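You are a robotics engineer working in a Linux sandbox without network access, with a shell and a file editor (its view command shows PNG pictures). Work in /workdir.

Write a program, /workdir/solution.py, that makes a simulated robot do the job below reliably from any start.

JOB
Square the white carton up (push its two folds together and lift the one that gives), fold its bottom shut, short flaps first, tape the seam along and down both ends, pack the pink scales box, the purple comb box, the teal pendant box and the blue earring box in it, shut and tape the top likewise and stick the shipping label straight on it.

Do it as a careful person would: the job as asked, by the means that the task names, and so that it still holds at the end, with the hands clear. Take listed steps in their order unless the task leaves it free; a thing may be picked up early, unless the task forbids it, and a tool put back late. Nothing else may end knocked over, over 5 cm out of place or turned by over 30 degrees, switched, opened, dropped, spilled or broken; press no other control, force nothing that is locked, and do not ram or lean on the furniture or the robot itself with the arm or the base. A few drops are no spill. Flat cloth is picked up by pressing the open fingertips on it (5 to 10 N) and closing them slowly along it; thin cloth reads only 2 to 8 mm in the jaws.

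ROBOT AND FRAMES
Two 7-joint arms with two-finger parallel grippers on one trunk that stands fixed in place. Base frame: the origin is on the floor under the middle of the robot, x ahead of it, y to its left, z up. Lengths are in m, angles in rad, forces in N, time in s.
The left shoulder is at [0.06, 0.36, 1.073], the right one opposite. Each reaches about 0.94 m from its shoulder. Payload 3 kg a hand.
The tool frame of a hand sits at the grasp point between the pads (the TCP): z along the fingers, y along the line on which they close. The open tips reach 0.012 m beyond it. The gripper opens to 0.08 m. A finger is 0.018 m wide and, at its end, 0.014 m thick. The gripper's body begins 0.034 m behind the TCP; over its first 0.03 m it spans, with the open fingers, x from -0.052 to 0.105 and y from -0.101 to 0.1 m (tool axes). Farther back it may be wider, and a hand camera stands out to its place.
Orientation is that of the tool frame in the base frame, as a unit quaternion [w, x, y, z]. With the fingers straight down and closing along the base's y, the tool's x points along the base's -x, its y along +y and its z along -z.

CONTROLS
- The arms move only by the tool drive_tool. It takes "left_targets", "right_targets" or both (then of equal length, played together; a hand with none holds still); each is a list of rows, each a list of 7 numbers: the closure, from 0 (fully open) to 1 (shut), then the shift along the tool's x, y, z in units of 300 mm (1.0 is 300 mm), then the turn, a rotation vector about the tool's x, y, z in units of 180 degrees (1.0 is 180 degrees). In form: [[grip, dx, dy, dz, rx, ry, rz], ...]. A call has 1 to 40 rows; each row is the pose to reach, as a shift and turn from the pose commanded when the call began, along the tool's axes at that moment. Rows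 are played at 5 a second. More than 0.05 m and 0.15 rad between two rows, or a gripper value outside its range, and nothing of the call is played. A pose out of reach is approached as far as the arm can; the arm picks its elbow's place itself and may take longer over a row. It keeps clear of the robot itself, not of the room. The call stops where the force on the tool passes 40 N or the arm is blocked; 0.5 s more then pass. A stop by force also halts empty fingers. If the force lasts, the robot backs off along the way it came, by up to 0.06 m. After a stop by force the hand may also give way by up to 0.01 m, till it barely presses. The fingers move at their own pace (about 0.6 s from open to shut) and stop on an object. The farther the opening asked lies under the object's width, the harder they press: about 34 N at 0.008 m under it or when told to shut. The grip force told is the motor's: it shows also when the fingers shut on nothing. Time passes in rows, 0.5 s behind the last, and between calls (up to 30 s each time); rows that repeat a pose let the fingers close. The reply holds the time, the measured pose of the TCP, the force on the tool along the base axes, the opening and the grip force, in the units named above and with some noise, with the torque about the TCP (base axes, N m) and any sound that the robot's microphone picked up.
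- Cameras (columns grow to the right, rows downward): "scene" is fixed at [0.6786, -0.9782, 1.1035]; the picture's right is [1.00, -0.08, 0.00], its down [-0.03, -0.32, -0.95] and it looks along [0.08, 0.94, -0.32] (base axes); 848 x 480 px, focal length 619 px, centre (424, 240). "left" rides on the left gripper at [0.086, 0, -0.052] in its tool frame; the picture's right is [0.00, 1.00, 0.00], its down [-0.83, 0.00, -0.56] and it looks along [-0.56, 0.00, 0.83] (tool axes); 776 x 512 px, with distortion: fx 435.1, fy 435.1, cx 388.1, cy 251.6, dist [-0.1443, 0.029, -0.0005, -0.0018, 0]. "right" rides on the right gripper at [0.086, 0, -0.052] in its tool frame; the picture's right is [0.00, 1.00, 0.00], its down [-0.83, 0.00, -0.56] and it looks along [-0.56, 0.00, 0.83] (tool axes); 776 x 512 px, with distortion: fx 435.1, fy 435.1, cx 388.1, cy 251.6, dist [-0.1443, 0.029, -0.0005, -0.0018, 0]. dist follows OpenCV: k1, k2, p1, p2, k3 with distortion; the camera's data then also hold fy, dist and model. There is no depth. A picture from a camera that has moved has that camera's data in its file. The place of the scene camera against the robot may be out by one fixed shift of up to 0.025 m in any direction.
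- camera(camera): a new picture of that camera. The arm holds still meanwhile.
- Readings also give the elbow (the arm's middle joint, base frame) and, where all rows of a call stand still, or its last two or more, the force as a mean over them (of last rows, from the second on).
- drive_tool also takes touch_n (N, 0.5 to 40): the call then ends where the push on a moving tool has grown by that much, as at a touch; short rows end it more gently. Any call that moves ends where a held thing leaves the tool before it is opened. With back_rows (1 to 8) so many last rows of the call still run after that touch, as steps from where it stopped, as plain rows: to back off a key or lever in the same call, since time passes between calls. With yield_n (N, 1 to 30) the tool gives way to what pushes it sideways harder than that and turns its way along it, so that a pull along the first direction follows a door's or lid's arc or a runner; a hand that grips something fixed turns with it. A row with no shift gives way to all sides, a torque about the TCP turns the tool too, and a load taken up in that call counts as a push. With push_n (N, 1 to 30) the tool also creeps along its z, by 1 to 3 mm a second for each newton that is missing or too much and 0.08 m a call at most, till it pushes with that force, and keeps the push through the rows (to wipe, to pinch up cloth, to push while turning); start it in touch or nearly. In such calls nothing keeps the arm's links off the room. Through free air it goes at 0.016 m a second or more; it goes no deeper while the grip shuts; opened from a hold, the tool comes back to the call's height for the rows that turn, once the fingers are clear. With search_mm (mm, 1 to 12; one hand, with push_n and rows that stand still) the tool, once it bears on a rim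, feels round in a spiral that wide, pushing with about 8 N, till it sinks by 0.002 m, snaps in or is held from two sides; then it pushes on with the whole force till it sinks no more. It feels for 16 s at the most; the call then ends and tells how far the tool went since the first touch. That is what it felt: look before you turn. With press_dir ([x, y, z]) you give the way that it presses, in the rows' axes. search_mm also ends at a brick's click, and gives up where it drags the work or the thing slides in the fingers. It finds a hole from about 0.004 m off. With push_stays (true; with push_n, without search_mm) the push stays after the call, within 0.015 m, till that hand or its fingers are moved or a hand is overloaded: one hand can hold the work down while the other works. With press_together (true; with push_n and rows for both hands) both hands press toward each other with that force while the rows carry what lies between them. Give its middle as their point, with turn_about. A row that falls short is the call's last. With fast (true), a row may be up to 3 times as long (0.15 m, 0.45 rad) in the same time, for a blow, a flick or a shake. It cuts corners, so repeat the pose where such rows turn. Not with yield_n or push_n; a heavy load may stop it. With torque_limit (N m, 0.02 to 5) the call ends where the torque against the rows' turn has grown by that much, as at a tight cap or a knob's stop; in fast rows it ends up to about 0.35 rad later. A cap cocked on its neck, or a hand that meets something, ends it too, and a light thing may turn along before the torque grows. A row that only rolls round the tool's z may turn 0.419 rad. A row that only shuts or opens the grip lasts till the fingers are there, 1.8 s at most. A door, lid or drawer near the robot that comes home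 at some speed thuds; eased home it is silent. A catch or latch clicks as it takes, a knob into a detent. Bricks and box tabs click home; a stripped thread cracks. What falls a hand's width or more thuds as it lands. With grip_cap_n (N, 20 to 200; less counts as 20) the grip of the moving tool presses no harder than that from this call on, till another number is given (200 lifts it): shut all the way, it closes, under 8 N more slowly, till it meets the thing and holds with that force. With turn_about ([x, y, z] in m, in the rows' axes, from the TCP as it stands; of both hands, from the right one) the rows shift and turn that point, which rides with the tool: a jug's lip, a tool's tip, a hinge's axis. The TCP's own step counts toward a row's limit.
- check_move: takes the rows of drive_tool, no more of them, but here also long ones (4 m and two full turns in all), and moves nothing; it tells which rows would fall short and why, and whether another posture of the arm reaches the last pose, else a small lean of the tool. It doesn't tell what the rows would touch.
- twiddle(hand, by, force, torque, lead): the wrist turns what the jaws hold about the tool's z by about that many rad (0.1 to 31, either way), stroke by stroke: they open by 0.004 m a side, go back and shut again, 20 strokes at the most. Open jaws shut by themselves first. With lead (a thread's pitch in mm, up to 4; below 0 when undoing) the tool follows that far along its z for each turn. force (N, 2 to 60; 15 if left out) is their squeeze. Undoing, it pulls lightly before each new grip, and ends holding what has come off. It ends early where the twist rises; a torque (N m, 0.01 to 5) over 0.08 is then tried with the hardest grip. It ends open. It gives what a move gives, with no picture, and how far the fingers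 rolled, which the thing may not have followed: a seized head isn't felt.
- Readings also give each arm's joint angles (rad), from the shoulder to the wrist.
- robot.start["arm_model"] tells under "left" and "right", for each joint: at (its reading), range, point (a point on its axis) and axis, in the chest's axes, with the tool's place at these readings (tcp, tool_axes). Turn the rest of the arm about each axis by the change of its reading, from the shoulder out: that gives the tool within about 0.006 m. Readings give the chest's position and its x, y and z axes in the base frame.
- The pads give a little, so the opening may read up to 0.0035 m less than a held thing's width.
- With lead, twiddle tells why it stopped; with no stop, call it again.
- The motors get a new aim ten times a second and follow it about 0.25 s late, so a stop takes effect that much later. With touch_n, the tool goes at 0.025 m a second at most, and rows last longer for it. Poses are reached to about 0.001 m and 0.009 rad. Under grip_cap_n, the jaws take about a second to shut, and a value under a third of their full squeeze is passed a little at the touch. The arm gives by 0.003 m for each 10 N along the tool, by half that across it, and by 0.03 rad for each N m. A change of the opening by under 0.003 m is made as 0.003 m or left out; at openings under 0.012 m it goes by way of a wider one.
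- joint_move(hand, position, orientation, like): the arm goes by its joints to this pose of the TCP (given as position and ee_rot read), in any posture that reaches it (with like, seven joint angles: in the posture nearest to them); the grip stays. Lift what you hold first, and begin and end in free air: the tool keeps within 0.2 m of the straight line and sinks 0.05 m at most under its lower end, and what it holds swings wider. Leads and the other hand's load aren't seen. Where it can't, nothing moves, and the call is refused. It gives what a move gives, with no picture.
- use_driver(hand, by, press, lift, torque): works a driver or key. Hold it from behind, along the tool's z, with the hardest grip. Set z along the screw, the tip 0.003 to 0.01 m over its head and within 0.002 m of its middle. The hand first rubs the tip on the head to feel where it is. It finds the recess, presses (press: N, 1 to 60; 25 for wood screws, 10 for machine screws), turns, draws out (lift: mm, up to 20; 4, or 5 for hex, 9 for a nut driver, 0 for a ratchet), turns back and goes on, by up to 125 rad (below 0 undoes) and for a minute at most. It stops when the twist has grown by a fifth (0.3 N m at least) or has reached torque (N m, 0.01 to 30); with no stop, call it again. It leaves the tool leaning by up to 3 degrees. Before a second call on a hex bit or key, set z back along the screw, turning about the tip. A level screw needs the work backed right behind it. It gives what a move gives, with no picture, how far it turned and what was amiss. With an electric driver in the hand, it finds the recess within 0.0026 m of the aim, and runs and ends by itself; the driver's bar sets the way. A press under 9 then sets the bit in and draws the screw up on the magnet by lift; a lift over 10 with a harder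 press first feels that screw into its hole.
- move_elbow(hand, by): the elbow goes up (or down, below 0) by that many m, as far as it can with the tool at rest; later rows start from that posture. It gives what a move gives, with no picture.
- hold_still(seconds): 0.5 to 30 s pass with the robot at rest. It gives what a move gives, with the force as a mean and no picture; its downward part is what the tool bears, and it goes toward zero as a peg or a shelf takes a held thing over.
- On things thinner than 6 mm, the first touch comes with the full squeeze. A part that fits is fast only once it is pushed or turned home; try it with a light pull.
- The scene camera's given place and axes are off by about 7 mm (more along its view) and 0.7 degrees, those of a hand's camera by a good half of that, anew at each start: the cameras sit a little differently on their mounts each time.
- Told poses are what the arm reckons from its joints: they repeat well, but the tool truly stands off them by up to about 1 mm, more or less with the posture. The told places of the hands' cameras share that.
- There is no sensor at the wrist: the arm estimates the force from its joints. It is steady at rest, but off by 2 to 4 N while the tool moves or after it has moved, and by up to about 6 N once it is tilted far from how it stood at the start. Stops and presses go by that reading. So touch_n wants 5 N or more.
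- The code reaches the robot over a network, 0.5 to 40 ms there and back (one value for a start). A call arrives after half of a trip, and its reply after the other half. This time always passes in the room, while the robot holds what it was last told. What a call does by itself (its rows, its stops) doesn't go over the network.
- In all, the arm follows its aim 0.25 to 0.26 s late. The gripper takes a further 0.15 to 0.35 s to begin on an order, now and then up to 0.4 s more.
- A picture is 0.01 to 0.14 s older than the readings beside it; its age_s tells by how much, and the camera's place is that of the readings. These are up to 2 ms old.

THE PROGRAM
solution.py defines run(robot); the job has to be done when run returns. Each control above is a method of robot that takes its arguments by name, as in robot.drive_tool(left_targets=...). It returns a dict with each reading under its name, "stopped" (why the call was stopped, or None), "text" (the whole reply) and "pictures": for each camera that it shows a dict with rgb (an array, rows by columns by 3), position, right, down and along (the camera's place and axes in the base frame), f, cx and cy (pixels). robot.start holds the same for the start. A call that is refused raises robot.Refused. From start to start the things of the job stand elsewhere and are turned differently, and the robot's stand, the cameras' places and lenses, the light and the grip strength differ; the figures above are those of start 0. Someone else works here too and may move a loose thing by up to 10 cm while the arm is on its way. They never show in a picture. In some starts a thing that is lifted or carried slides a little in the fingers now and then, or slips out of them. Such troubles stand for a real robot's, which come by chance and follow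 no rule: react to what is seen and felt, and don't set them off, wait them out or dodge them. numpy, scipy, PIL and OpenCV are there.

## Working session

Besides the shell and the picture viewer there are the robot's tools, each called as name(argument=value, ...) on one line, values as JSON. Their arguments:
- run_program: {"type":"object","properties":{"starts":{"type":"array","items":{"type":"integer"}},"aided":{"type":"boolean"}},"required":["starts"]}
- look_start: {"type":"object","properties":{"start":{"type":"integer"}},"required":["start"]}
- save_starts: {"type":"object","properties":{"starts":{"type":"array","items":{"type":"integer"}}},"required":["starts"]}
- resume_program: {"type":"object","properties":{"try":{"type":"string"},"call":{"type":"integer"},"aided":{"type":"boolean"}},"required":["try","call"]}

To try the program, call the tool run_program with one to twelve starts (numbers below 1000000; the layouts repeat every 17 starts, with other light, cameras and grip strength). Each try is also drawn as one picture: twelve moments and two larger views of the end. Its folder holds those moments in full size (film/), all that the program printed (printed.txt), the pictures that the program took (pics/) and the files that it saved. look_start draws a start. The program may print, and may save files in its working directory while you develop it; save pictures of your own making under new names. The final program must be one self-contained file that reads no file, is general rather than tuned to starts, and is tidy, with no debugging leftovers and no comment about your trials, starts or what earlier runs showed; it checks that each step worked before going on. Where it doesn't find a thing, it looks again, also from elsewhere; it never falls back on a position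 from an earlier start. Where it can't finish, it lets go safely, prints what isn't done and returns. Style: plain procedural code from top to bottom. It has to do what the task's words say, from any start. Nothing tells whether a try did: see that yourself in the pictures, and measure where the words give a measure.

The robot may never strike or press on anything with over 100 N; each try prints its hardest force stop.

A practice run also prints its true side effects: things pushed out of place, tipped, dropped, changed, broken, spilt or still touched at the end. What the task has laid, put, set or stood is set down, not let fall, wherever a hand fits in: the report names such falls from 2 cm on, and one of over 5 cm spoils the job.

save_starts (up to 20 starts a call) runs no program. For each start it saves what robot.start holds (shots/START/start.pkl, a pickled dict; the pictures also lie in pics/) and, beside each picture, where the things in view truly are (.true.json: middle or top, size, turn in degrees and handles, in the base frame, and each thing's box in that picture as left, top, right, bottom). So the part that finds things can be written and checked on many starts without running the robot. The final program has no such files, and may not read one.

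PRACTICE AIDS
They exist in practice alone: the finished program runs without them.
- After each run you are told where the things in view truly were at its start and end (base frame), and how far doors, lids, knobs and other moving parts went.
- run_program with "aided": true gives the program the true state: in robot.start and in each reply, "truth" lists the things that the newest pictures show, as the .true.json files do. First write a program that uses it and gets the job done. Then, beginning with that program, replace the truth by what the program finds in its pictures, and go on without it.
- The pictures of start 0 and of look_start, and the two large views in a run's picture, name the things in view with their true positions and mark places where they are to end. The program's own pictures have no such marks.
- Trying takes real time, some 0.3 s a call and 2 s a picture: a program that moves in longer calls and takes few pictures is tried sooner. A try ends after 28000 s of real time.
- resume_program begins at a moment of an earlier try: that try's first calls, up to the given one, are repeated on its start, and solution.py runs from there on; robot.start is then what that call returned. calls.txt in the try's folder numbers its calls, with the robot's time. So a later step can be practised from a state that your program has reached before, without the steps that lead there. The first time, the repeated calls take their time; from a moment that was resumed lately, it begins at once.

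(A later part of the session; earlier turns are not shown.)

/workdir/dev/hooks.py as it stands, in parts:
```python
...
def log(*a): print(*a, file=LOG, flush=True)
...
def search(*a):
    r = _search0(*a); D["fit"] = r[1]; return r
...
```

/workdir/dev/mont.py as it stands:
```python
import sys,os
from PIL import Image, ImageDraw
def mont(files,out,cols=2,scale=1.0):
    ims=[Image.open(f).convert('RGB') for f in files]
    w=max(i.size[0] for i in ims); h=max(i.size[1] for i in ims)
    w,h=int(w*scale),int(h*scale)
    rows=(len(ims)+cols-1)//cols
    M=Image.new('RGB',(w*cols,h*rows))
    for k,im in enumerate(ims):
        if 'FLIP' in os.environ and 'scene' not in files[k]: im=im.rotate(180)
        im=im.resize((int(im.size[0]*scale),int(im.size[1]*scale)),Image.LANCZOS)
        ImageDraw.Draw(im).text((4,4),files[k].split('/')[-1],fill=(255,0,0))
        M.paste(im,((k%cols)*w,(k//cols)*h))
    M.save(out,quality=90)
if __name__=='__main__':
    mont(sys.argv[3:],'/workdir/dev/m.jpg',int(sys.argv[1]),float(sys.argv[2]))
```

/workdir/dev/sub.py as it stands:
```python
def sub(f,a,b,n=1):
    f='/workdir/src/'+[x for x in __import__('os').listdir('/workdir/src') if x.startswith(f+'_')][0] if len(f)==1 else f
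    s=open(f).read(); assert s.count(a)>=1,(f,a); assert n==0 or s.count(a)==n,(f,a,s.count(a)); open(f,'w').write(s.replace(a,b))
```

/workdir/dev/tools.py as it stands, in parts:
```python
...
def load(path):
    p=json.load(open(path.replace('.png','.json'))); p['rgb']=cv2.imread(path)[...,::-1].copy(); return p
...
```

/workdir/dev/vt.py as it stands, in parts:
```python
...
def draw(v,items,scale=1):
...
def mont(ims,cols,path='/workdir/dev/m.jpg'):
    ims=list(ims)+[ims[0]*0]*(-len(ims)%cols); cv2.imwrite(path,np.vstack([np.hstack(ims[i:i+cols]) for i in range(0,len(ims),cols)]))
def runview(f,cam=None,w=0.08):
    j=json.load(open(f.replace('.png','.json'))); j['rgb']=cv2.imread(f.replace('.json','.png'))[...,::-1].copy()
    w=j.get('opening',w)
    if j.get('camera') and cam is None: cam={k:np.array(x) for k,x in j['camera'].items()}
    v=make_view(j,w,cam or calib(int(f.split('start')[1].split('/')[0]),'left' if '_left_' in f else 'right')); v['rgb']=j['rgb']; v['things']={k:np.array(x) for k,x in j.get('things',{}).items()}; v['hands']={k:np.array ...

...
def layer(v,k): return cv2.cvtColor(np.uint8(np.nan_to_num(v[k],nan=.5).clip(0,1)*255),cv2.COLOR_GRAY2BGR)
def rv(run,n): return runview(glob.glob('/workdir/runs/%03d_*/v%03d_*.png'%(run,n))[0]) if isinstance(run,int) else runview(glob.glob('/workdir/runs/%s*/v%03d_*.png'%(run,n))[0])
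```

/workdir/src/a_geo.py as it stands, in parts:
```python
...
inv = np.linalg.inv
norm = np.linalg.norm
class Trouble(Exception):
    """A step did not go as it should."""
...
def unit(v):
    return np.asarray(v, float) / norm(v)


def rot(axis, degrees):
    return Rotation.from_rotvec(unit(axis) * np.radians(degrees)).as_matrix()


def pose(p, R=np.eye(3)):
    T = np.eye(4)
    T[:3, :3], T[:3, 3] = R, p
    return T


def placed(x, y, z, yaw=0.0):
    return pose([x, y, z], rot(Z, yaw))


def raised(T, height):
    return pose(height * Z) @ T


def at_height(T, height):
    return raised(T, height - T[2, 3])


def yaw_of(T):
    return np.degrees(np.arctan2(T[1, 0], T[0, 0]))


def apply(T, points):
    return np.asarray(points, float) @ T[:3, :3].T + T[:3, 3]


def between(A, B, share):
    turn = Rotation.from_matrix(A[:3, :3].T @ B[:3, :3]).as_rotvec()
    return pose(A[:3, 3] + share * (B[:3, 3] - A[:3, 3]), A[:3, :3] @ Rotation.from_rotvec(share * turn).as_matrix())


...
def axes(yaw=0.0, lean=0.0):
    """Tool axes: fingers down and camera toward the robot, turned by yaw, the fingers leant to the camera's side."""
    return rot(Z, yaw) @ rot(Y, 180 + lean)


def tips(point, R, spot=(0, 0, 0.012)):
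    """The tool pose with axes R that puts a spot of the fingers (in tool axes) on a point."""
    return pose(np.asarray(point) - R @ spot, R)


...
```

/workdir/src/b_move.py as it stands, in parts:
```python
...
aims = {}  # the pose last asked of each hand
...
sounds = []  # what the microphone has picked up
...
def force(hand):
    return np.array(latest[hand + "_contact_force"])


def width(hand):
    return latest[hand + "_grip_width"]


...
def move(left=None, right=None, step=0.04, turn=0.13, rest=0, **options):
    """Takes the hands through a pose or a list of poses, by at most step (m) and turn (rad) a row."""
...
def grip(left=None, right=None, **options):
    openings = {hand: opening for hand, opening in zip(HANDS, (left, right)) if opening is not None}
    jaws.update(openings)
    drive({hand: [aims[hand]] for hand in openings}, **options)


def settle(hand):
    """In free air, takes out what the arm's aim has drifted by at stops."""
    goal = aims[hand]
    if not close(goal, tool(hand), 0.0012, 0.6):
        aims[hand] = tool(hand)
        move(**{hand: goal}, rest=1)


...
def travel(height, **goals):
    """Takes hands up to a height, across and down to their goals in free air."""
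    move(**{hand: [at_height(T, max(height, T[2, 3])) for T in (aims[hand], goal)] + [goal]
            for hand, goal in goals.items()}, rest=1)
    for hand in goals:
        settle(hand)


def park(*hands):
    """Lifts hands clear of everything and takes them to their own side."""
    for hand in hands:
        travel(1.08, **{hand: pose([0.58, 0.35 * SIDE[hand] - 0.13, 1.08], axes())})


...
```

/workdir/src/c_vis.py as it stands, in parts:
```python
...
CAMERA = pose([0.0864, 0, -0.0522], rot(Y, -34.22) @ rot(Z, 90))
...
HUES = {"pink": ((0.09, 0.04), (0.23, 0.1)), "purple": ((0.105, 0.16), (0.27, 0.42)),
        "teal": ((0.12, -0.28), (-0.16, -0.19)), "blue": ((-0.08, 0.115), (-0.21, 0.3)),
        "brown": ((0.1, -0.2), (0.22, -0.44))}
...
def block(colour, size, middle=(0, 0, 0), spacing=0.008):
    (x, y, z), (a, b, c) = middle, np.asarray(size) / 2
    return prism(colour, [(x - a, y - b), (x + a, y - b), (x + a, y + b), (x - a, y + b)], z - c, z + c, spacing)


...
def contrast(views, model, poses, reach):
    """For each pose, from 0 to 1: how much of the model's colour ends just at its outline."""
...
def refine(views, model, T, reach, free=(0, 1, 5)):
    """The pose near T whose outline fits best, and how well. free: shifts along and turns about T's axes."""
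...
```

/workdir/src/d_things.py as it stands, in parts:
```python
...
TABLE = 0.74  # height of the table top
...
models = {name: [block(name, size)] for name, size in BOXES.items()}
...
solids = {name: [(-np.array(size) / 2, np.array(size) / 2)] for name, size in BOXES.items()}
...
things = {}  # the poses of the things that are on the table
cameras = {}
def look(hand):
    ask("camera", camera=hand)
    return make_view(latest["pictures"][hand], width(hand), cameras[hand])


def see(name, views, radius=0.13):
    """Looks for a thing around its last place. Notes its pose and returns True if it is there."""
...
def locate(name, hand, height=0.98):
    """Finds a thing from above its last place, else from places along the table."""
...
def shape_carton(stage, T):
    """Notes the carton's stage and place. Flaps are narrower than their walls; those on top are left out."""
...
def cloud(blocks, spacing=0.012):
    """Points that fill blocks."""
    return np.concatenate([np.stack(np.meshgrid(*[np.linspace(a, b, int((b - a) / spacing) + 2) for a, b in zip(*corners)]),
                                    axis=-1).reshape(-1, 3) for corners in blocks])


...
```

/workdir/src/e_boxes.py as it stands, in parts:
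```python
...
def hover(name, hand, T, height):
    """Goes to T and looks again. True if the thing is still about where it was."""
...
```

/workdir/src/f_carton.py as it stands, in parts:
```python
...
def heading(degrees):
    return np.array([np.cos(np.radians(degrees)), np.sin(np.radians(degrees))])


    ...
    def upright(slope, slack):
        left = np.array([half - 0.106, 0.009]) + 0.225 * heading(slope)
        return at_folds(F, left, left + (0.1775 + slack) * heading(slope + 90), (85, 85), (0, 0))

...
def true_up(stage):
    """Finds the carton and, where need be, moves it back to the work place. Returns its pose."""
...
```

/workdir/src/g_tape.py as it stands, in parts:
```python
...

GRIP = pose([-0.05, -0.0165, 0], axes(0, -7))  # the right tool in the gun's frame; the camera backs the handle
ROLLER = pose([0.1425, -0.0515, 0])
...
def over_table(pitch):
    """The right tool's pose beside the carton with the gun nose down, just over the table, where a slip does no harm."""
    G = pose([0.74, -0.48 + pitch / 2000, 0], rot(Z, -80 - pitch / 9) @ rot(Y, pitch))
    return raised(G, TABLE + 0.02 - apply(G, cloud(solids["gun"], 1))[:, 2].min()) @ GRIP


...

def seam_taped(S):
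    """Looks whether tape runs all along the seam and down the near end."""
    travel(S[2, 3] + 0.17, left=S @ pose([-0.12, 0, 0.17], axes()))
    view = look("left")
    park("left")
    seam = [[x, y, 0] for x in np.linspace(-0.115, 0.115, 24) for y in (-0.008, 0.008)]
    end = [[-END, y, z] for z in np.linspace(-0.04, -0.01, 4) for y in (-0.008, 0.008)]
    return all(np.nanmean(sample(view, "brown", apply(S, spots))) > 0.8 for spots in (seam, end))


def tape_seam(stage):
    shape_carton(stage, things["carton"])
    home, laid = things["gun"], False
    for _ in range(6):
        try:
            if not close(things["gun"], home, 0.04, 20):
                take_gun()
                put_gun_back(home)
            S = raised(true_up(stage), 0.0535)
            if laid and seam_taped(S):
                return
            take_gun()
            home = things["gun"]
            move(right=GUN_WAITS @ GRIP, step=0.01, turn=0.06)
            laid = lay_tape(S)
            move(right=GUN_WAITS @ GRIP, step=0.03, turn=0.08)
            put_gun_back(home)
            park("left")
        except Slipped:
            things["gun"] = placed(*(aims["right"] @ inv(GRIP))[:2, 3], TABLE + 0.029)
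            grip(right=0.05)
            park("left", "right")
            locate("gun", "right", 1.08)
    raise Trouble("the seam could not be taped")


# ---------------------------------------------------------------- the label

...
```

View /workdir/dev/m.jpg

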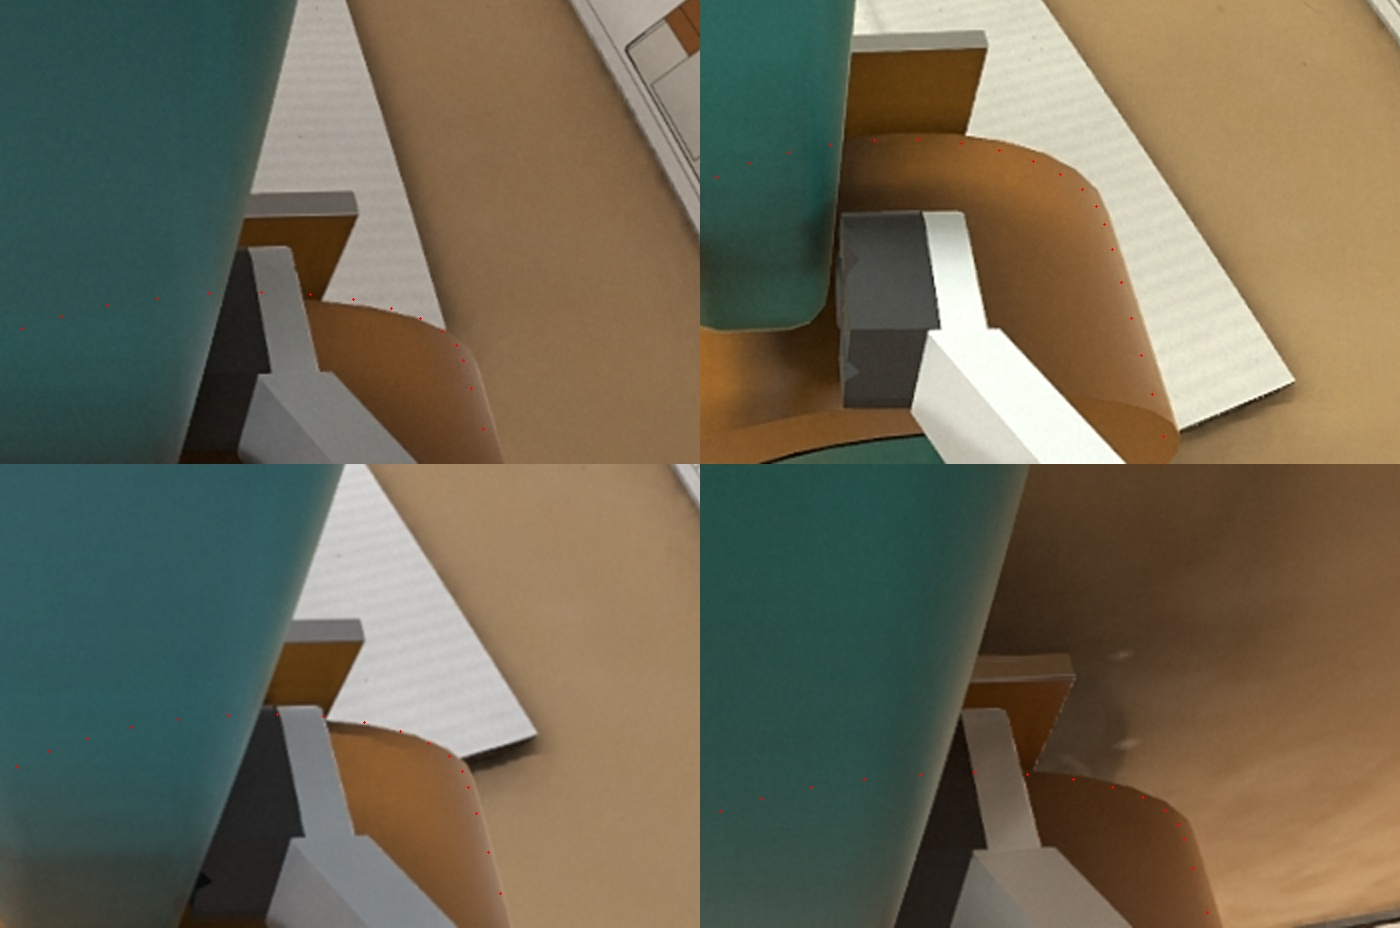

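```bash
cd /workdir/dev && cat > q.py <<'E'
from vt import *
HUES['amber']=((0.28,-0.55),(0.42,-0.95))
data=[]
for f in sorted(glob.glob('runs/058_*/v*_right_cycles.png')):
    v=runview(f); g=v['truth']['teal tape gun']
    if g['tilt']<60: continue
    # true pose: hand's pitch is 90 at over_table(90); droop from tilt
    G=v['tool']@pose([0,0,0],rot(Y,0))@inv(GRIP); G[:3,:3]=G[:3,:3]@rot(Y,g['tilt']-90); G[:3,3]=g['centre']; data.append((f,v,G))
pickle.dump([(f,{k:v[k] for k in ('eye','tool','f','fy','cx','cy','dist','teal','amber')},G) for f,v,G in data[::2]],open('/tmp/hold.pkl','wb'))
best=[]
for gx in np.arange(-.06,-.03,.001):
  for gy in np.arange(.005,.025,.001):
    m=[block('amber',(.02,.02,.0002),(gx+.01,gy-.01,-.0255),.002)]
    best.append((np.mean([contrast([v],m,G[None],.001)[0] for f,v,G in data[::4]]),gx,gy))
print(sorted(best)[-4:])
best=[]
for w in np.arange(.017,.024,.001):
  for h in np.arange(.024,.036,.001):
    m=[block('teal',(.121,w,h),(-.092,-.0165,0),.006)]
    best.append((np.mean([contrast([v],m,G[None],.0005)[0] for f,v,G in data[::4]]),w,h))
print(sorted(best)[-4:])
E
python3 q.py
```

```text
[(np.float64(0.19309772633821137), np.float64(-0.03899999999999998), np.float64(0.023000000000000003)), (np.float64(0.20695391021038076), np.float64(-0.035999999999999976), np.float64(0.023000000000000003)), (np.float64(0.22297335120562753), np.float64(-0.03799999999999998), np.float64(0.023000000000000003)), (np.float64(0.2284890378354477), np.float64(-0.03699999999999998), np.float64(0.023000000000000003))]
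[(np.float64(0.191824238821414), np.float64(0.023000000000000007), np.float64(0.026000000000000002)), (np.float64(0.19926775742670746), np.float64(0.020000000000000004), np.float64(0.031000000000000007)), (np.float64(0.20341264678724616), np.float64(0.019000000000000003), np.float64(0.03400000000000001)), (np.float64(0.21010630452495244), np.float64(0.019000000000000003), np.float64(0.03300000000000001))]
```

```bash
cd /workdir/dev && cat > q.py <<'E'
from vt import *
data=pickle.load(open('/tmp/hold.pkl','rb'))
m=[block('teal',(.121,.019,.033),(-.092,-.0165,0),.006), block('amber',(.02,.02,.0002),(-.027,.013,-.0255),.002)]
for f,v,G in data:
    t0=time.time()
    poses=np.array([v['tool']@pose([x,0,z],rot(Y,a))@inv(GRIP) for x in np.arange(-.012,.0121,.002) for z in np.arange(-.004,.03,.002) for a in range(-10,11,2)])
    s=contrast([v],m,poses,.002); T,fit=refine([v],m,poses[s.argmax()],.002,(0,2,4))
    d=inv(v['tool'])@T@GRIP
    e=(apply(inv(G)@T,ROLLER[:3,3])-ROLLER[:3,3])*1000
    print(f[9:22],(d[:3,3]*1000).round(),'%.0f'%np.degrees(Rotation.from_matrix(d[:3,:3]).as_rotvec()[1]),'fit %.2f plate %.2f'%(fit,contrast([v],m[1:],T[None],.002)[0]),'roller err',e.round(),'%.1fs'%(time.time()-t0))
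E
python3 q.py
```

```text
start16/v006_ [ 5.  0. -3.] -2 fit 0.29 plate 0.13 roller err [-5. -0.  8.] 0.2s
start16/v011_ [ 2. -0. -2.] -1 fit 0.32 plate 0.10 roller err [-3. -1.  2.] 0.2s
start16/v016_ [ 5. -0. -2.] -2 fit 0.29 plate 0.15 roller err [-5. -0.  7.] 0.3s
start16/v021_ [13.  0. -8.] -5 fit 0.23 plate 0.10 roller err [-15.  -0.  22.] 0.2s
start16/v026_ [ 6. -0. -2.] -2 fit 0.28 plate 0.13 roller err [-6. -0.  4.] 0.3s
start16/v031_ [-2.  0. 31.] 5 fit 0.65 plate 0.48 roller err [  3.   1. -19.] 0.2s
start16/v038_ [ 6. -0. -3.] -2 fit 0.27 plate 0.15 roller err [-7. -0. 10.] 0.2s
start3/v006_r [-3.  0.  8.] 2 fit 0.38 plate 0.36 roller err [-1. -2.  5.] 0.2s
start3/v011_r [-3.  0.  8.] 3 fit 0.40 plate 0.38 roller err [-0. -1.  8.] 0.2s
start3/v016_r [-3. -0.  8.] 2 fit 0.41 plate 0.35 roller err [-1. -2.  6.] 0.2s
start3/v021_r [-2.  0.  9.] 1 fit 0.42 plate 0.39 roller err [-2. -1. 10.] 0.2s
start3/v026_r [-2.  0. 10.] 2 fit 0.51 plate 0.45 roller err [-2. -1.  5.] 0.3s
start3/v031_r [-2. -0.  9.] 1 fit 0.37 plate 0.36 roller err [-2. -2. 10.] 0.3s
start3/v036_r [1. 0. 6.] 0 fit 0.37 plate 0.35 roller err [-7. -1. 15.] 0.2s
start5/v006_r [12. -0. -2.] -2 fit 0.22 plate 0.06 roller err [-12.  -1.   7.] 0.3s
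start5/v011_r [11.  0. -5.] -6 fit 0.20 plate 0.12 roller err [-11.  -1.  24.] 0.2s
start5/v016_r [13.  0. -2.] -2 fit 0.24 plate 0.06 roller err [-12.  -2.   7.] 0.3s
start5/v021_r [12.  0. -2.] -3 fit 0.22 plate 0.05 roller err [-12.  -2.   6.] 0.2s
start5/v026_r [12. -0. -2.] -2 fit 0.21 plate 0.05 roller err [-12.  -1.   8.] 0.2s
start5/v031_r [ 6. -0. 18.] -1 fit 0.81 plate 0.92 roller err [-1. -1.  1.] 0.2s
start5/v036_r [14.  0. -8.] -6 fit 0.18 plate 0.03 roller err [-16.  -1.  26.] 0.2s
start9/v006_r [14. -0. -2.] -2 fit 0.31 plate 0.09 roller err [-13.   0.   7.] 0.2s
start9/v011_r [14.  0. -2.] -2 fit 0.28 plate 0.07 roller err [-14.  -0.   5.] 0.3s
start9/v016_r [14. -0. -2.] -2 fit 0.28 plate 0.10 roller err [-13.  -0.   7.] 0.2s
start9/v021_r [ 3. -0. -1.] -2 fit 0.33 plate 0.10 roller err [-2. -0.  7.] 0.3s
start9/v031_r [ 8.  0. -2.] -2 fit 0.26 plate 0.20 roller err [-7. -0.  7.] 0.2s
```

```bash
cd /workdir/dev && cat > q2.py <<'E'
from vt import *
data=pickle.load(open('/tmp/hold.pkl','rb'))
m=[block('teal',(.121,.019,.033),(-.092,-.0165,0),.006), block('amber',(.02,.02,.0002),(-.027,.013,-.0255),.002)]
ims=[]
for k in (0,8,15,22):
    f,v,G=data[k]; v['rgb']=np.dstack([layer(v,'amber')[...,0]//2,layer(v,'teal')[...,0],layer(v,'amber')[...,0]]); ims.append(draw(v,[(m,G)],.8))
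mont(ims,2)
E
python3 q2.py
```

```text
(no output)
```

View /workdir/dev/m.jpg

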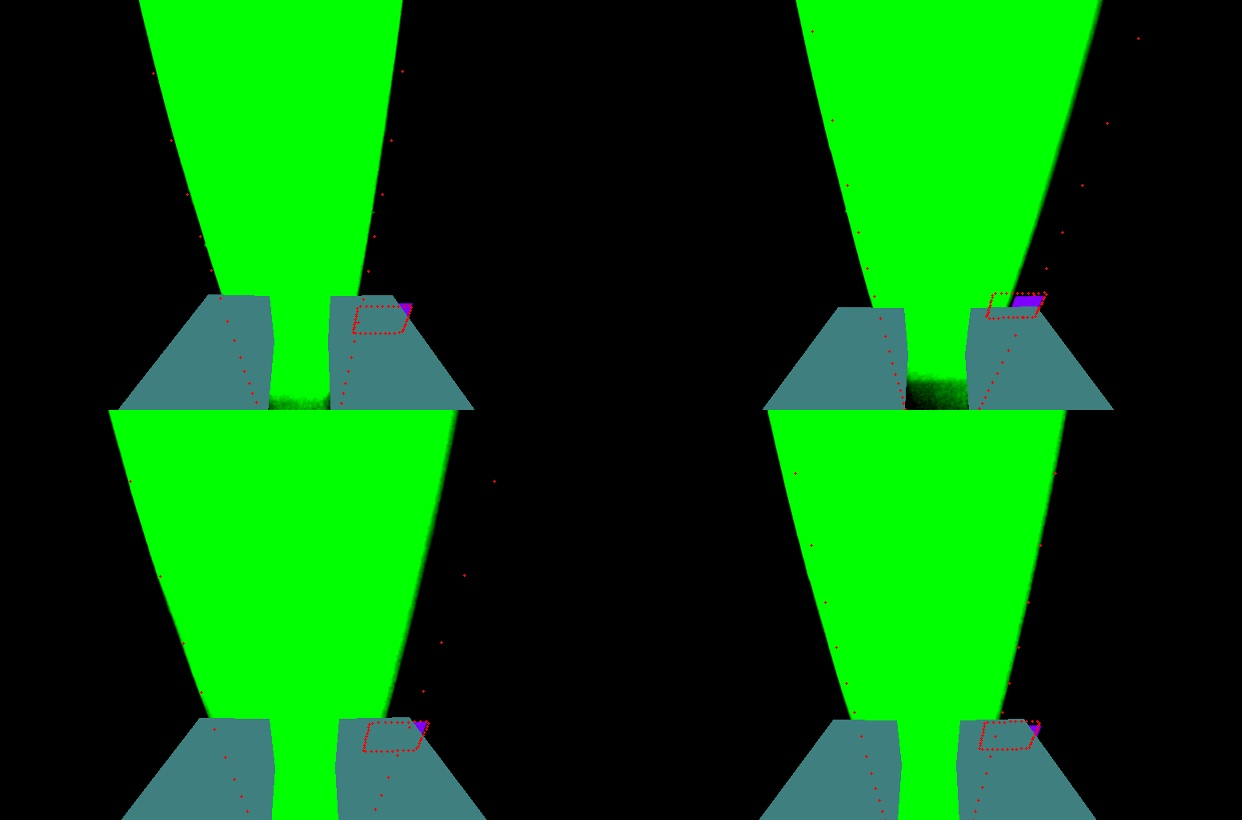

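```bash
cd /workdir/dev && cat > q.py <<'E'
from vt import *
def handle_frame(view):
    def ray(row):
        return CAMERA[:3, :3] @ [0, (row - view["cy"]) / view["fy"], 1]
    labels = cv2.connectedComponents(np.uint8(view["teal"] > 0.5))[1]
    widths = (labels == labels[250, 388]).sum(1)
    tail, front = (ray(row) * view["f"] * 0.02 / widths[row - 10:row + 10].mean() for row in (160, 330))
    along = unit(front - tail)
    up = np.cross(along, Y)
    plate = view["yellow"][330:, 430:560] < cameras["right"]["yellow"] - 0.8
    edge = ray(330 + np.argmax(np.r_[plate.sum(1) > 5, True]))
    return pose(CAMERA[:3, 3] + edge * (front @ up - 0.04) / (edge @ up), np.column_stack([along, Y, up]))
for r in (16,3,5,9):
  ref=None
  for i,f in enumerate(sorted(glob.glob('runs/058_start%d/v*_right_cycles.png'%r))):
    v=runview(f); g=v['truth']['teal tape gun']; cameras['right']=json.load(open(f.replace('png','json')))['camera']
    G=v['tool']@inv(GRIP); G[:3,:3]=G[:3,:3]@rot(Y,g['tilt']-90*(g['tilt']>60)); G[:3,3]=g['centre']; G=inv(v['tool'])@G
    H=handle_frame(v)
    if ref is None: ref=inv(H)@G; print(r,(H[:3,3]*1000).round(),H[:3,0]); continue
    if i%2==0: continue
    E=H@ref; print('  true shift',((apply(GRIP@G,ROLLER[:3,3])-ROLLER[:3,3])*1000).round(),'err',((apply(inv(G)@E,ROLLER[:3,3])-ROLLER[:3,3])*1000).round())
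E
python3 q.py
```

```text
16 [-15.   0.  31.] [-0.9915  0.      0.1301]
  true shift [-1.  0.  2.] err [-3.  0. -0.]
  true shift [1. 1. 3.] err [-4.  0. -1.]
  true shift [-1.  0.  0.] err [-3.  1. -0.]
  true shift [0. 0. 2.] err [-3.  1. -0.]
  true shift [0. 0. 3.] err [-4.  1. -1.]
  true shift [  2.  -1. -28.] err [ 7.  2. -0.]
  true shift [1. 0. 1.] err [-4.  1. -1.]
3 [-187.    0.   74.] [-0.9678  0.      0.2518]
  true shift [  4.   2. -21.] err [-185.   -0.    5.]
  true shift [  3.   1. -25.] err [-184.    0.    6.]
  true shift [  5.   2. -22.] err [-184.   -1.    6.]
  true shift [  4.   1. -23.] err [-184.   -0.    5.]
  true shift [  4.   1. -21.] err [-184.   -0.    6.]
  true shift [  4.   2. -22.] err [-184.   -0.    5.]
  true shift [  5.   1. -22.] err [-184.    0.    5.]
5 [-9.  0. 22.] [-0.9916  0.      0.1292]
  true shift [-0.  1.  1.] err [-4. -1.  4.]
  true shift [-1.  1.  0.] err [-3. -1.  7.]
  true shift [-1.  2.  0.] err [-3. -1.  4.]
  true shift [-0.  2.  3.] err [-4. -1.  2.]
  true shift [-0.  1.  1.] err [-4. -1.  5.]
  true shift [ -3.   1. -16.] err [-1. -0.  2.]
  true shift [-0.  1.  1.] err [-4. -0.  5.]
9 [-15.   0.  27.] [-0.9921  0.      0.1256]
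  true shift [-2. -0. -1.] err [-2.  1.  2.]
  true shift [-1.  0.  2.] err [-2.  1.  1.]
  true shift [-2.  0.  0.] err [-3.  1.  2.]
  true shift [-1.  0. -0.] err [-2.  1.  1.]
  true shift [-1.  0. -1.] err [-3.  0.  2.]
```

```bash
cd /workdir && python3 - <<'E'
s=open('src/g_tape.py').read()
a=s.index('GRIP = pose('); b=s.index('def seam_taped')
new='''GRIP = pose([-0.047, -0.0165, 0], axes(0, -7))  # the right tool in the gun's frame; the camera backs the handle
ROLLER = pose([0.1425, -0.0515, 0])
END = 0.1235  # from the carton's middle to an end wall


def see_handle():
    """The line of the gripped handle as a frame in the tool's, judged by how wide it looks, and where the gun's plate ends."""
    view = look("right")
    patches = cv2.connectedComponents(np.uint8(view["teal"] > 0.5))[1]
    widths = (patches == patches[250, 388]).sum(1)
    plate = (view["yellow"][330:, 430:560] < cameras["right"]["yellow"] - 0.7).sum(1) > 5
    tail, front, edge = (CAMERA[:3, :3] @ [0, (v - view["cy"]) / view["fy"], 1] for v in (160, 330, 330 + np.argmax([*plate, True])))
    tail, front = tail * view["f"] * 0.02 / widths[150:170].mean(), front * view["f"] * 0.02 / widths[320:340].mean()
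    along = unit(front - tail)
    up = np.cross(along, Y)
    line = pose(CAMERA[:3, 3] + front - (CAMERA[:3, 3] + front) @ along * along, np.column_stack([along, Y, up]))
    return line, (CAMERA[:3, 3] + edge * (front @ up - 0.04) / (edge @ up)) @ along


def take_gun():
    """Grasps the tape gun by its handle."""
    grip(right=0.05, grip_cap_n=200)
    locate("gun", "right")
    for _ in range(5):
        if hover("gun", "right", raised(things["gun"] @ pose(0.035 * X) @ GRIP, 0.12), 0.9):
            before = things["gun"]
            if not hover("gun", "right", raised(before @ GRIP, 0.055), 0.82):
                continue
            things["gun"] = before
            if not move(right=before @ GRIP, step=0.005, rest=2, touch_n=8):
                grip(right=0)
                if abs(width("right") - 0.022) < 0.004:
                    return
                grip(right=0.05)
            locate("gun", "right")
    raise Trouble("the tape gun could not be grasped")


def put_gun_back(home):
    G = home @ GRIP
    move(right=[at_height(aims["right"], TABLE + 0.055), raised(G, 0.026)], step=0.02, turn=0.08, rest=2)
    move(right=raised(G, -0.004), step=0.002, touch_n=5)
    grip(right=0.05)
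    things["gun"] = home
    move(right=raised(G, 0.2))


def tipped_up(pitch):
    """The right tool's pose beside the carton with the gun nose down, just over the table, where a slip does no harm."""
    G = pose([0.74, -0.48 + pitch / 2000, 0], rot(Z, -80 - pitch / 9) @ rot(Y, pitch))
    return raised(G, TABLE + 0.022 - apply(G, cloud(solids["gun"], 1))[:, 2].min()) @ GRIP


def rolling(S, x, z, slant, y=0.0):
    """The gun's pose with its roller at a point of S, slanting back from upright."""
    return S @ pose([x, y, z], np.column_stack([-Z, X, -Y]) @ rot(Z, slant)) @ inv(ROLLER)


def on_both_flaps(S, z):
    return S @ tips([-0.07, 0, z], axes(0, -25), (0.009, 0, 0.012))


def hold_flaps(S):
    grip(left=0.064)
    travel(S[2, 3] + 0.13, left=on_both_flaps(S, 0.09))
    move(left=on_both_flaps(S, 0.004), step=0.006)
    move(left=on_both_flaps(S, -0.003), step=0.002, rest=2)


def bring_gun(S):
    """Takes the grasped gun behind the carton. Returns the tool's pose in the gun's frame, and whether the gun has slid."""
    grasped, _ = see_handle()
    move(right=raised(aims["right"], 0.025), step=0.01)
    move(right=[tipped_up(pitch) for pitch in range(0, 91, 10)], step=0.02, turn=0.09)
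    move(right=[rolling(S, END + 0.022, TABLE + 0.05 - S[2, 3], 4, y) @ GRIP for y in (-0.16, 0)], step=0.03, rest=2)
    line, plate = see_handle()
    return GRIP @ grasped @ inv(line), plate > 0.027 or norm((line - grasped)[:3, 3]) > 0.014


def withdraw_gun():
    """Takes the gun off the carton, out to its side and down flat."""
    T = aims["right"] @ pose(0.025 * X)
    move(right=[T, pose(-0.145 * Y) @ T, tipped_up(90)], turn=0.11)
    move(right=[tipped_up(pitch) for pitch in range(80, -1, -10)], step=0.02, turn=0.09)


def lay_tape(S, hold):
    """Rolls tape up the far end, along the seam and down the near end, and cuts it. S: the middle of the shut flaps."""
    def on_left_flap(y, z):
        return S @ tips([0, y, z], axes(-90, -35), (0.009, 0, 0.012))

    def roll(*points, step=0.004):
        """Takes the roller through points (x, z, slant). Returns what was heard on the way."""
        sounds.clear()
        move(right=[rolling(S, *point) @ hold for point in points], step=step, rest=2)
        if abs(force("right")[0]) > 14:
            raise Trouble("the gun catches on the carton")
        return set(sounds)

    def bear(x, z, slant, toward, free):
        """Advances the roller (toward: x, z) till it presses. free is the force in free air. Returns where it is then."""
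        for advance in np.arange(0, 0.015, 0.002):
            spot = np.array([x, z]) + advance * np.array(toward)
            roll((*spot, slant), step=0.002)
            if (free - force("right"))[::2] @ toward > 4.5:
                return spot
        raise Trouble("the gun's roller does not meet the carton")

    roll((END + 0.022, -0.05, 4), step=0.02)
    settle("right")
    free = force("right")
    x, _ = bear(END + 0.008, -0.05, 4, (-1, 0), free)
    if "rip" not in roll((x, -0.003, 4)):
        raise Trouble("the tape does not take on the far end")
    roll(*[(*([x - 0.011, -0.002] + 0.011 * heading(a)), 4 + a / 8) for a in (20, 40, 60, 75, 90)])
    _, z = bear(END - 0.012, 0.009, 15, (0, -1), free)
    roll((0.07, z, 15))

    move(left=[on_both_flaps(S, 0.02), pose([0, 0.16, 0.03]) @ on_both_flaps(S, 0.02)], step=0.02)
    grip(left=0.08)
    move(left=[on_left_flap(0.12, 0.06), on_left_flap(0.062, 0.01)])
    move(left=on_left_flap(0.062, -0.008), step=0.002, rest=2)
    for x, slant in ((0, 35), (-0.06, 42), (0.003 - END, 48)):
        roll((x, z, slant), step=0.006)
        if x > -0.1:
            _, z = bear(x, z, slant, (0, -1), free)

    roll(*[(x - END, z, 54) for x, z in ((-0.003, 0.007), (-0.008, 0.003), (-0.012, -0.003), (-0.014, -0.008))], step=0.002)
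    x, _ = bear(-0.006 - END, -0.008, 56, (1, 0), force("right"))
    roll((x, -0.06, 56))
    for slant in (45, 40, 35, 30):
        if "snap" in roll((x - 0.003, -0.06, slant), step=0.008):
            break


'''
s=s[:a]+new+s[b:]
a=s.index('def tape_seam'); b=s.index('# ---------------------------------------------------------------- the label')
s=s[:a]+'''def recover_gun(home):
    """Finds the gun after it has slipped from the fingers, and lays it where it belongs."""
    for _ in range(4):
        things["gun"] = placed(*(aims["right"] @ inv(GRIP))[:2, 3], TABLE + 0.029)
        grip(right=0.05)
        park("left", "right")
        locate("gun", "right", 1.08)
        take_gun()
        try:
            return put_gun_back(home)
        except Slipped:
            continue
    raise Trouble("the tape gun keeps slipping")


def tape_seam(stage):
    shape_carton(stage, things["carton"])
    S, home = raised(true_up(stage), 0.0535), None
    for attempt in range(7):
        hold_flaps(S)
        take_gun()
        home = things["gun"] if home is None else home
        try:
            hold, slid = bring_gun(S)
            try:
                if not slid or attempt > 1:
                    lay_tape(S, hold)
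            except Slipped:
                raise
            except Trouble as trouble:
                print(f"Taping once more, because {trouble}.")
            withdraw_gun()
            put_gun_back(home)
        except Slipped:
            recover_gun(home)
        park("left")
        S = raised(true_up(stage), 0.0535)
        if seam_taped(S):
            return
    raise Trouble("the seam could not be taped")


'''+s[b:]
open('src/g_tape.py','w').write(s)
E
cd dev; cat > q.py <<'E'
from vt import *
import vt
for r in (16,3,5,9):
  out=[]
  for i,f in enumerate(sorted(glob.glob('runs/058_start%d/v*_right_cycles.png'%r))):
    v=runview(f); cameras['right']=json.load(open(f.replace('png','json')))['camera']; vt.look=lambda h:v
    L,p=see_handle()
    if i==0: L0=L
    out.append('%.0f/%.0f'%(p*1000,norm((L-L0)[:3,3])*1000))
  print(r,*out)
E
python3 q.py
```

```text
16 18/0 17/0 17/0 18/1 17/1 17/0 17/0 18/1 18/1 17/1 18/0 31/26 30/26 18/0 18/0
3 199/0 19/5 20/5 19/5 19/5 21/5 20/5 20/6 20/6 19/8 20/8 20/6 20/6 21/6 21/6
5 11/0 7/2 7/2 7/2 7/2 7/1 7/1 8/2 7/2 7/2 7/2 7/18 7/18 7/2 7/2
9 18/0 16/1 16/1 17/1 17/1 16/1 16/1 17/1 17/1 16/1 16/1
```

```bash
cd /workdir && PYTHONPATH=dev python3 - <<'E'
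from sub import sub
sub('g','''    grasped, _ = see_handle()
''','''    grasped, plate_before = see_handle()
''')
sub('g','''    return GRIP @ grasped @ inv(line), plate > 0.027 or norm((line - grasped)[:3, 3]) > 0.014
''','''    return GRIP @ grasped @ inv(line), plate > min(plate_before, 0.018) + 0.011 or norm((line - grasped)[:3, 3]) > 0.014
''')
E
ls runs/053_start9/*label*.png; sed -n '/STEP 8/,$p' runs/053_start9/log.txt | cut -c1-170 | head -60; python3 dev/mont.py 3 0.6 runs/053_start9/*label*.png runs/053_start9/*end.png
```

```text
runs/053_start9/v045_left_peel_label.png
runs/053_start9/v046_left_peel_label.png
runs/053_start9/v047_left_stick_label.png
runs/053_start9/v048_left_stick_label.png
#### STEP 8 stick the label on at call 374 t840 real 394
   pic v040_scene_step8
376 t846 locate_carton/travel:181 l[647, 135, 930] F[-3, 4, 0] w80 r[646, -425, 930] F[0, -2, 0] w50
377 t846 travel/settle:176 l[646, 135, 930] F[-3, 4, 0] w80
     = C[.643 -.061 .793] y1.0 t90 Bb=90 Bt=90 fb=90 ft=90 lt=90 lw=90 rt=90
   pic v041_left_locate_carton
   pic v042_right_locate_carton
   see carton True 0.59 [ 0.6461 -0.1449] 1.4  0.6s
380 t850 peel_label/grip:168 l[646, 135, 930] F[-3, 4, 0] w40
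381 t856 locate/travel:181 l[740, 168, 979] F[-1, 1, 0] w40
   pic v043_left_locate
   see label True 0.77 [0.8305 0.1699] -0.1 err [1 0 0] -0 0.5s
383 t858 hover/travel:181 l[820, 170, 904] F[1, 1, 0] w40
     = C[.643 -.061 .793] y1.0 t90 Bb=90 Bt=90 ft=90 lt=90 lw=90 rt=90
   pic v044_left_hover
   see label True 0.74 [0.8299 0.1707] -0.2 err [0 1 0] -0 0.5s
385 t864 peel_label/travel:181 l[724, 171, 943] F[0, 2, -2] w40
386 t865 stick_label/peel_label:1041 l[749, 171, 852] F[0, 2, 0] w40
   pic v045_left_peel_label
388 t868 stick_label/peel_label:1043 l[780, 171, 823] F[-1, 2, -1] w40
389 t870 peel_label/grip:168 l[780, 171, 823] F[-2, 2, -1] w20
390 t872 stick_label/peel_label:1045 l[785, 171, 840] F[-1, 1, 0] w20
     = label[.832 .17 .825] y-90.0 t0
391 t873 peel_label/grip:168 l[786, 171, 840] F[2, 1, 1] w0
     = label[.835 .17 .829] y-90.0 t0
392 t877 stick_label/peel_label:1047 l[797, 171, 962] F[0, 1, -1] w0
     = label[.83 .169 .919] y-90.0 t55
     = C[.643 -.061 .793] y1.0 t90 Bb=90 Bt=90 fb=90 ft=90 lt=90 lw=90 rt=90
   pic v046_left_peel_label
394 t882 stick_label:1059 l[652, -100, 965] F[-1, 1, -1] w0
     = label[.677 -.101 .917] y-89.0 t63
395 t882 stick_label/settle:176 l[650, -100, 965] F[0, 1, 0] w0
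     = label[.675 -.102 .917] y-89.0 t63
     = C[.643 -.061 .793] y1.0 t90 Bb=90 Bt=90 ft=90 lt=90 lw=90 rt=90
   pic v047_left_stick_label
397 t888 stick_label:1062 l[607, -102, 875] F[0, 2, 0] w0
     = C[.639 -.061 .793] y1.0 t90 Bb=90 Bt=90 ft=90 lt=90 lw=90 rt=90; label[.654 -.102 .861] y-89.0 t1
398 t889 stick_label/grip:168 r[646, -424, 930] F[-1, -2, 0] w50
399 t890 stick_label:1065 r[719, -254, 959] F[-1, -1, 1] w50
     = C[.639 -.062 .793] y1.0 t90 Bb=90 Bt=90 ft=90 lt=90 lw=90 rt=90; label[.654 -.102 .861] y-89.0 t2
400 t893 stick_label:1066 r[716, -108, 880] F[-1, -2, 0] w50
     = C[.639 -.061 .793] y1.0 t90 Bb=90 Bt=90 ft=90 lt=90 lw=90 rt=90; label[.654 -.102 .861] y-89.0 t1
401 t896 stick_label:1067 r[716, -107, 860] F[-2, 0, 12] w50
     = C[.638 -.061 .792] y1.0 t90 Bb=90 Bt=90 ft=90 lt=90 lw=90 rt=90; label[.654 -.102 .861] y-89.0 t0
402 t897 stick_label/grip:168 l[606, -101, 875] F[-1, 3, 0] w12
     = C[.638 -.061 .793] y1.0 t90 Bb=90 Bt=90 ft=90 lt=90 lw=90 rt=90; label[.651 -.102 .859] y-89.0 t0
403 t904 stick_label:1069 l[547, -103, 916] F[0, 2, 0] w12
     = label[.646 -.102 .845] y-89.0 t0
404 t906 stick_label:1070 l[547, 148, 994] F[0, 1, 0] w12
405 t907 stick_label:1071 r[716, -108, 880] F[0, -1, -2] w50
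406 t908 stick_label/grip:168 r[716, -108, 880] F[0, -1, -2] w24
407 t910 stick_label:1074 r[665, -110, 880] F[-1, -1, 0] w24
408 t912 stick_label:1075 r[665, -109, 860] F[-2, -1, 14] w24
409 t914 stick_label:1076 r[665, -109, 880] F[0, -1, -1] w24
410 t915 stick_label:1074 r[627, -110, 880] F[0, -2, 1] w24
411 t918 stick_label:1075 r[627, -110, 860] F[-3, -2, 13] w24
     = C[.638 -.061 .792] y1.0 t90 Bb=90 Bt=90 ft=90 lt=90 lw=90 rt=90
412 t919 stick_label:1076 r[626, -110, 879] F[0, -1, 0] w24
     = C[.638 -.061 .793] y1.0 t90 Bb=90 Bt=90 ft=90 lt=90 lw=90 rt=90
413 t921 stick_label:1077 r[651, -356, 980] F[-1, -1, 1] w24
```

View /workdir/dev/m.jpg

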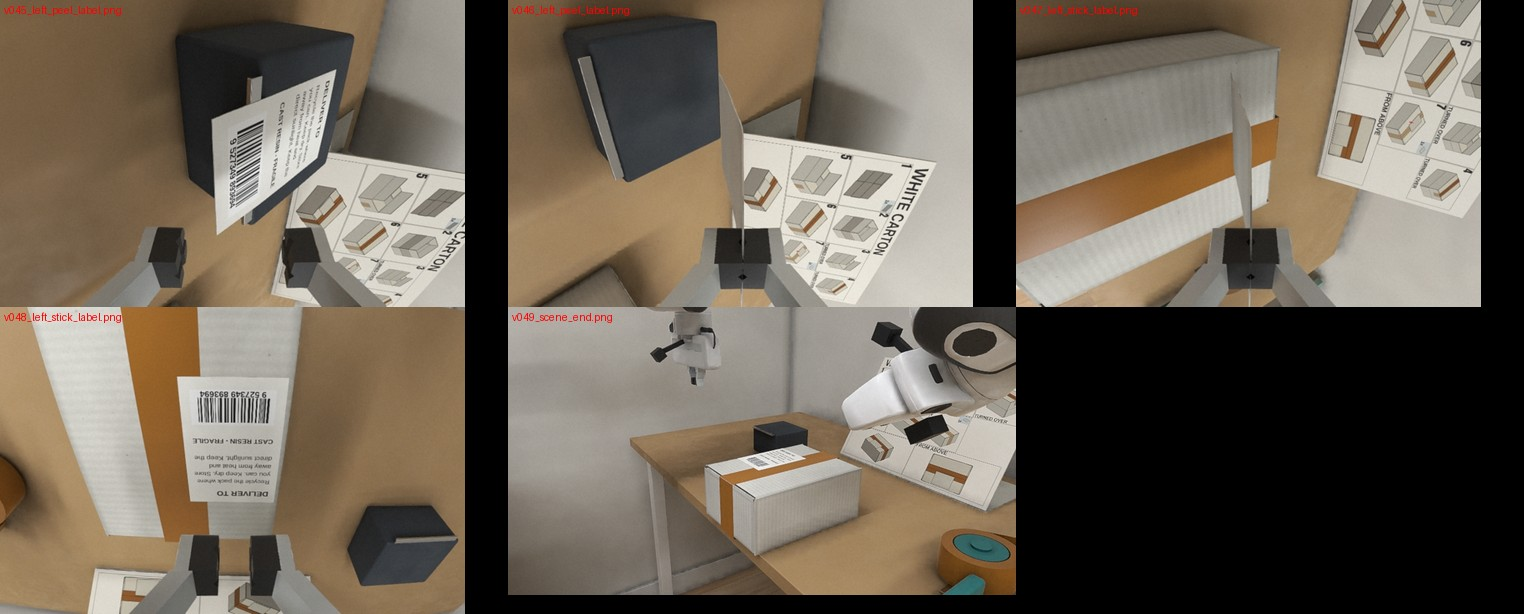

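```bash
cd /workdir/dev && cat > q.py <<'E'
from vt import *
ims=[]
for run,step in (('055_start2',7),('054_start5',3)):
    L=open('runs/%s/log.txt'%run).read().split('#### STEP %d'%step)[1]
    import re
    ns=re.findall(r'pic v(\d+)_\w+_locate_carton',L)[:2]
    vs=[rv(run,int(n)) for n in ns]
    shape_carton('shut' if step==7 else 'bottom up',vs[0]['things']['carton']); ok=see('carton',vs); print(things['carton'][:2,3],vs[0]['truth'].get('white carton',{}).get('centre'))
    for v in vs:
        ims.append(draw(v,[(models['carton'],things['carton'])],.5)); v['rgb']=layer(v,'white'); ims.append(draw(v,[(models['carton'],things['carton'])],.5))
mont(ims,4)
E
python3 q.py
```

```text
[ 0.6431 -0.1288] [0.643, -0.047, 0.792]
[ 0.6452 -0.1453] [0.635, -0.062, 0.876]
```

View /workdir/dev/m.jpg

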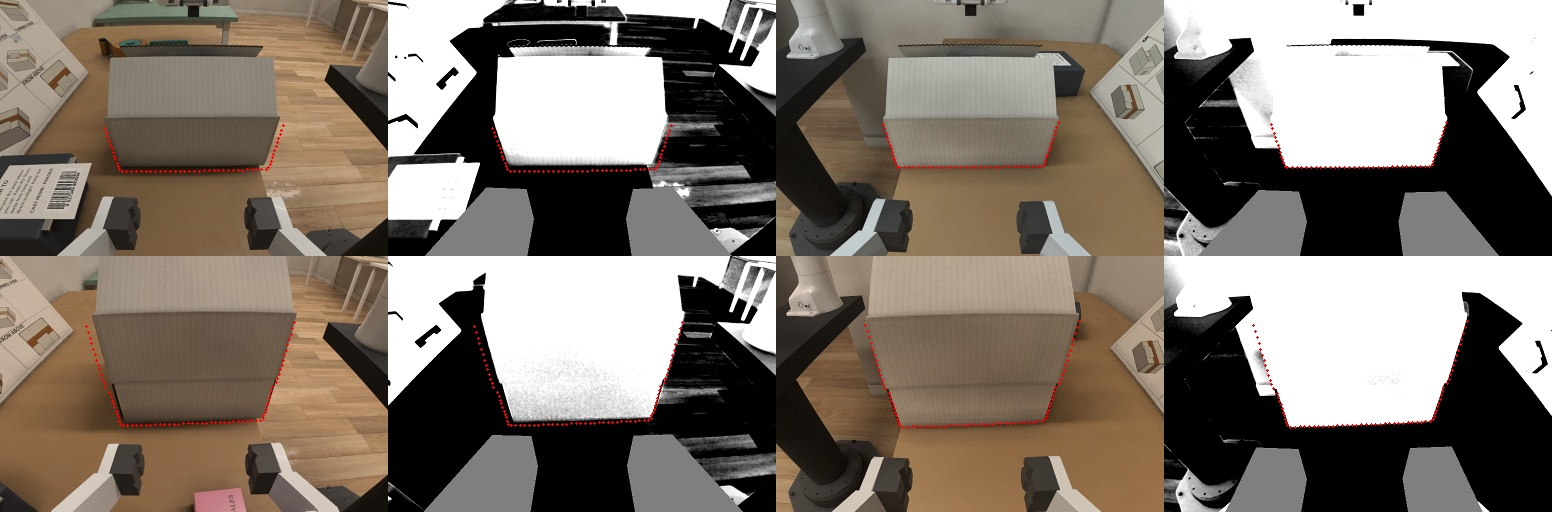

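```bash
cd /workdir/dev && cat > q.py <<'E'
from vt import *
import re
for run in ('055_start2','054_start5','051_start9','055_start6','055_start0'):
    L=open('runs/%s/log.txt'%run).read()
    for step,part in zip(re.findall(r'#### STEP (\d)',L),L.split('#### STEP')[1:]):
        ns=re.findall(r'pic v(\d+)_\w+_locate_carton',part)
        stage={'2':'standing','3':'bottom up','4':'bottom up','5':'open','6':'open','7':'shut','8':'shut'}.get(step)
        if not stage or len(ns)<2: continue
        vs=[rv(run,int(n)) for n in ns[:2]]; T={**vs[0]['truth'],**vs[1]['truth']}
        if 'white carton' not in T or 'white carton back wall' not in T: continue
        c=(np.array(T['white carton']['centre'])+T['white carton back wall']['centre'])[:2]/2; yaw=(T['white carton']['yaw']+45)%90-45
        shape_carton(stage,vs[0]['things']['carton']); K,fit=search(vs,models['carton'],things['carton'][:3,3],.05,np.arange(-9,10,9),.012)
        F=[refine([v],models['carton'],K,.008) for v in vs]; A=between(F[0][0],F[1][0],.5)
        e=lambda K:'%3.0f %3.0f %4.1f'%(*((K[:2,3]-c)*1000),yaw_of(K)-yaw)
        print(run[4:],step,'joint',e(K),'%.2f'%fit,'| L',e(F[0][0]),'%.2f'%F[0][1],'| R',e(F[1][0]),'%.2f'%F[1][1],'| avg',e(A))
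E
python3 q.py
```

```text
start2 2 joint  -3   3  0.3 0.49 | L   2  -7 -0.3 0.72 | R  -2   4  0.2 0.79 | avg  -0  -2 -0.0
start2 3 joint   0   4  0.0 0.39 | L  -0  -7 -0.3 0.77 | R   0   4  0.1 0.79 | avg  -0  -1 -0.1
start2 4 joint  -4   3  0.5 0.47 | L   0  -7 -0.7 0.75 | R  -1   4  0.0 0.80 | avg  -0  -1 -0.3
start2 5 joint  -1   5 -0.1 0.46 | L   1  -7 -0.9 0.79 | R  -1   5 -0.1 0.88 | avg  -0  -1 -0.5
start2 6 joint  -1   5 -0.1 0.45 | L   1  -7 -0.3 0.81 | R  -1   5  0.0 0.89 | avg  -0  -1 -0.1
start2 7 joint  -1   5  0.2 0.46 | L   1  -7 -0.6 0.77 | R  -1   5  0.2 0.90 | avg  -0  -1 -0.2
start5 2 joint  -2   1  0.3 0.48 | L   0  -7 -1.4 0.76 | R  -1   5  2.8 0.63 | avg  -0  -1  0.7
start5 3 joint  -3  -8 -2.6 0.48 | L  -2  -7 -0.8 0.78 | R   2   3  0.6 0.79 | avg  -0  -2 -0.1
start5 4 joint  -2   6  0.1 0.47 | L   4  -7 -1.2 0.76 | R  -3   5  1.9 0.71 | avg   0  -1  0.3
start5 5 joint   2   3  0.6 0.48 | L  -1  -8 -1.1 0.76 | R   2   4  0.9 0.86 | avg   1  -2 -0.1
start5 6 joint   2   3  0.4 0.50 | L  -1  -7 -0.8 0.79 | R   2   3  0.5 0.89 | avg   1  -2 -0.2
start5 7 joint   0   3  0.4 0.47 | L   1  -7 -1.4 0.61 | R   0   3  0.4 0.87 | avg   1  -2 -0.5
start5 8 joint   0   4  0.5 0.42 | L   1  -8 -1.0 0.62 | R   0   4  0.5 0.81 | avg   1  -2 -0.2
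start9 2 joint  -2   0 -0.0 0.62 | L   2  -4 -0.4 0.73 | R  -3  -0  0.3 0.68 | avg  -0  -2 -0.1
start9 3 joint  -1  -1 -0.2 0.55 | L  -0  -5 -2.4 0.76 | R  -1  -1 -0.3 0.66 | avg  -1  -3 -1.3
start9 4 joint  -1   0  0.3 0.56 | L   1  -5 -1.5 0.77 | R  -2   0  0.4 0.69 | avg  -0  -2 -0.5
start9 5 joint  -1   2  0.3 0.63 | L   1  -4 -0.3 0.80 | R   0   2  0.0 0.93 | avg   1  -1 -0.1
```

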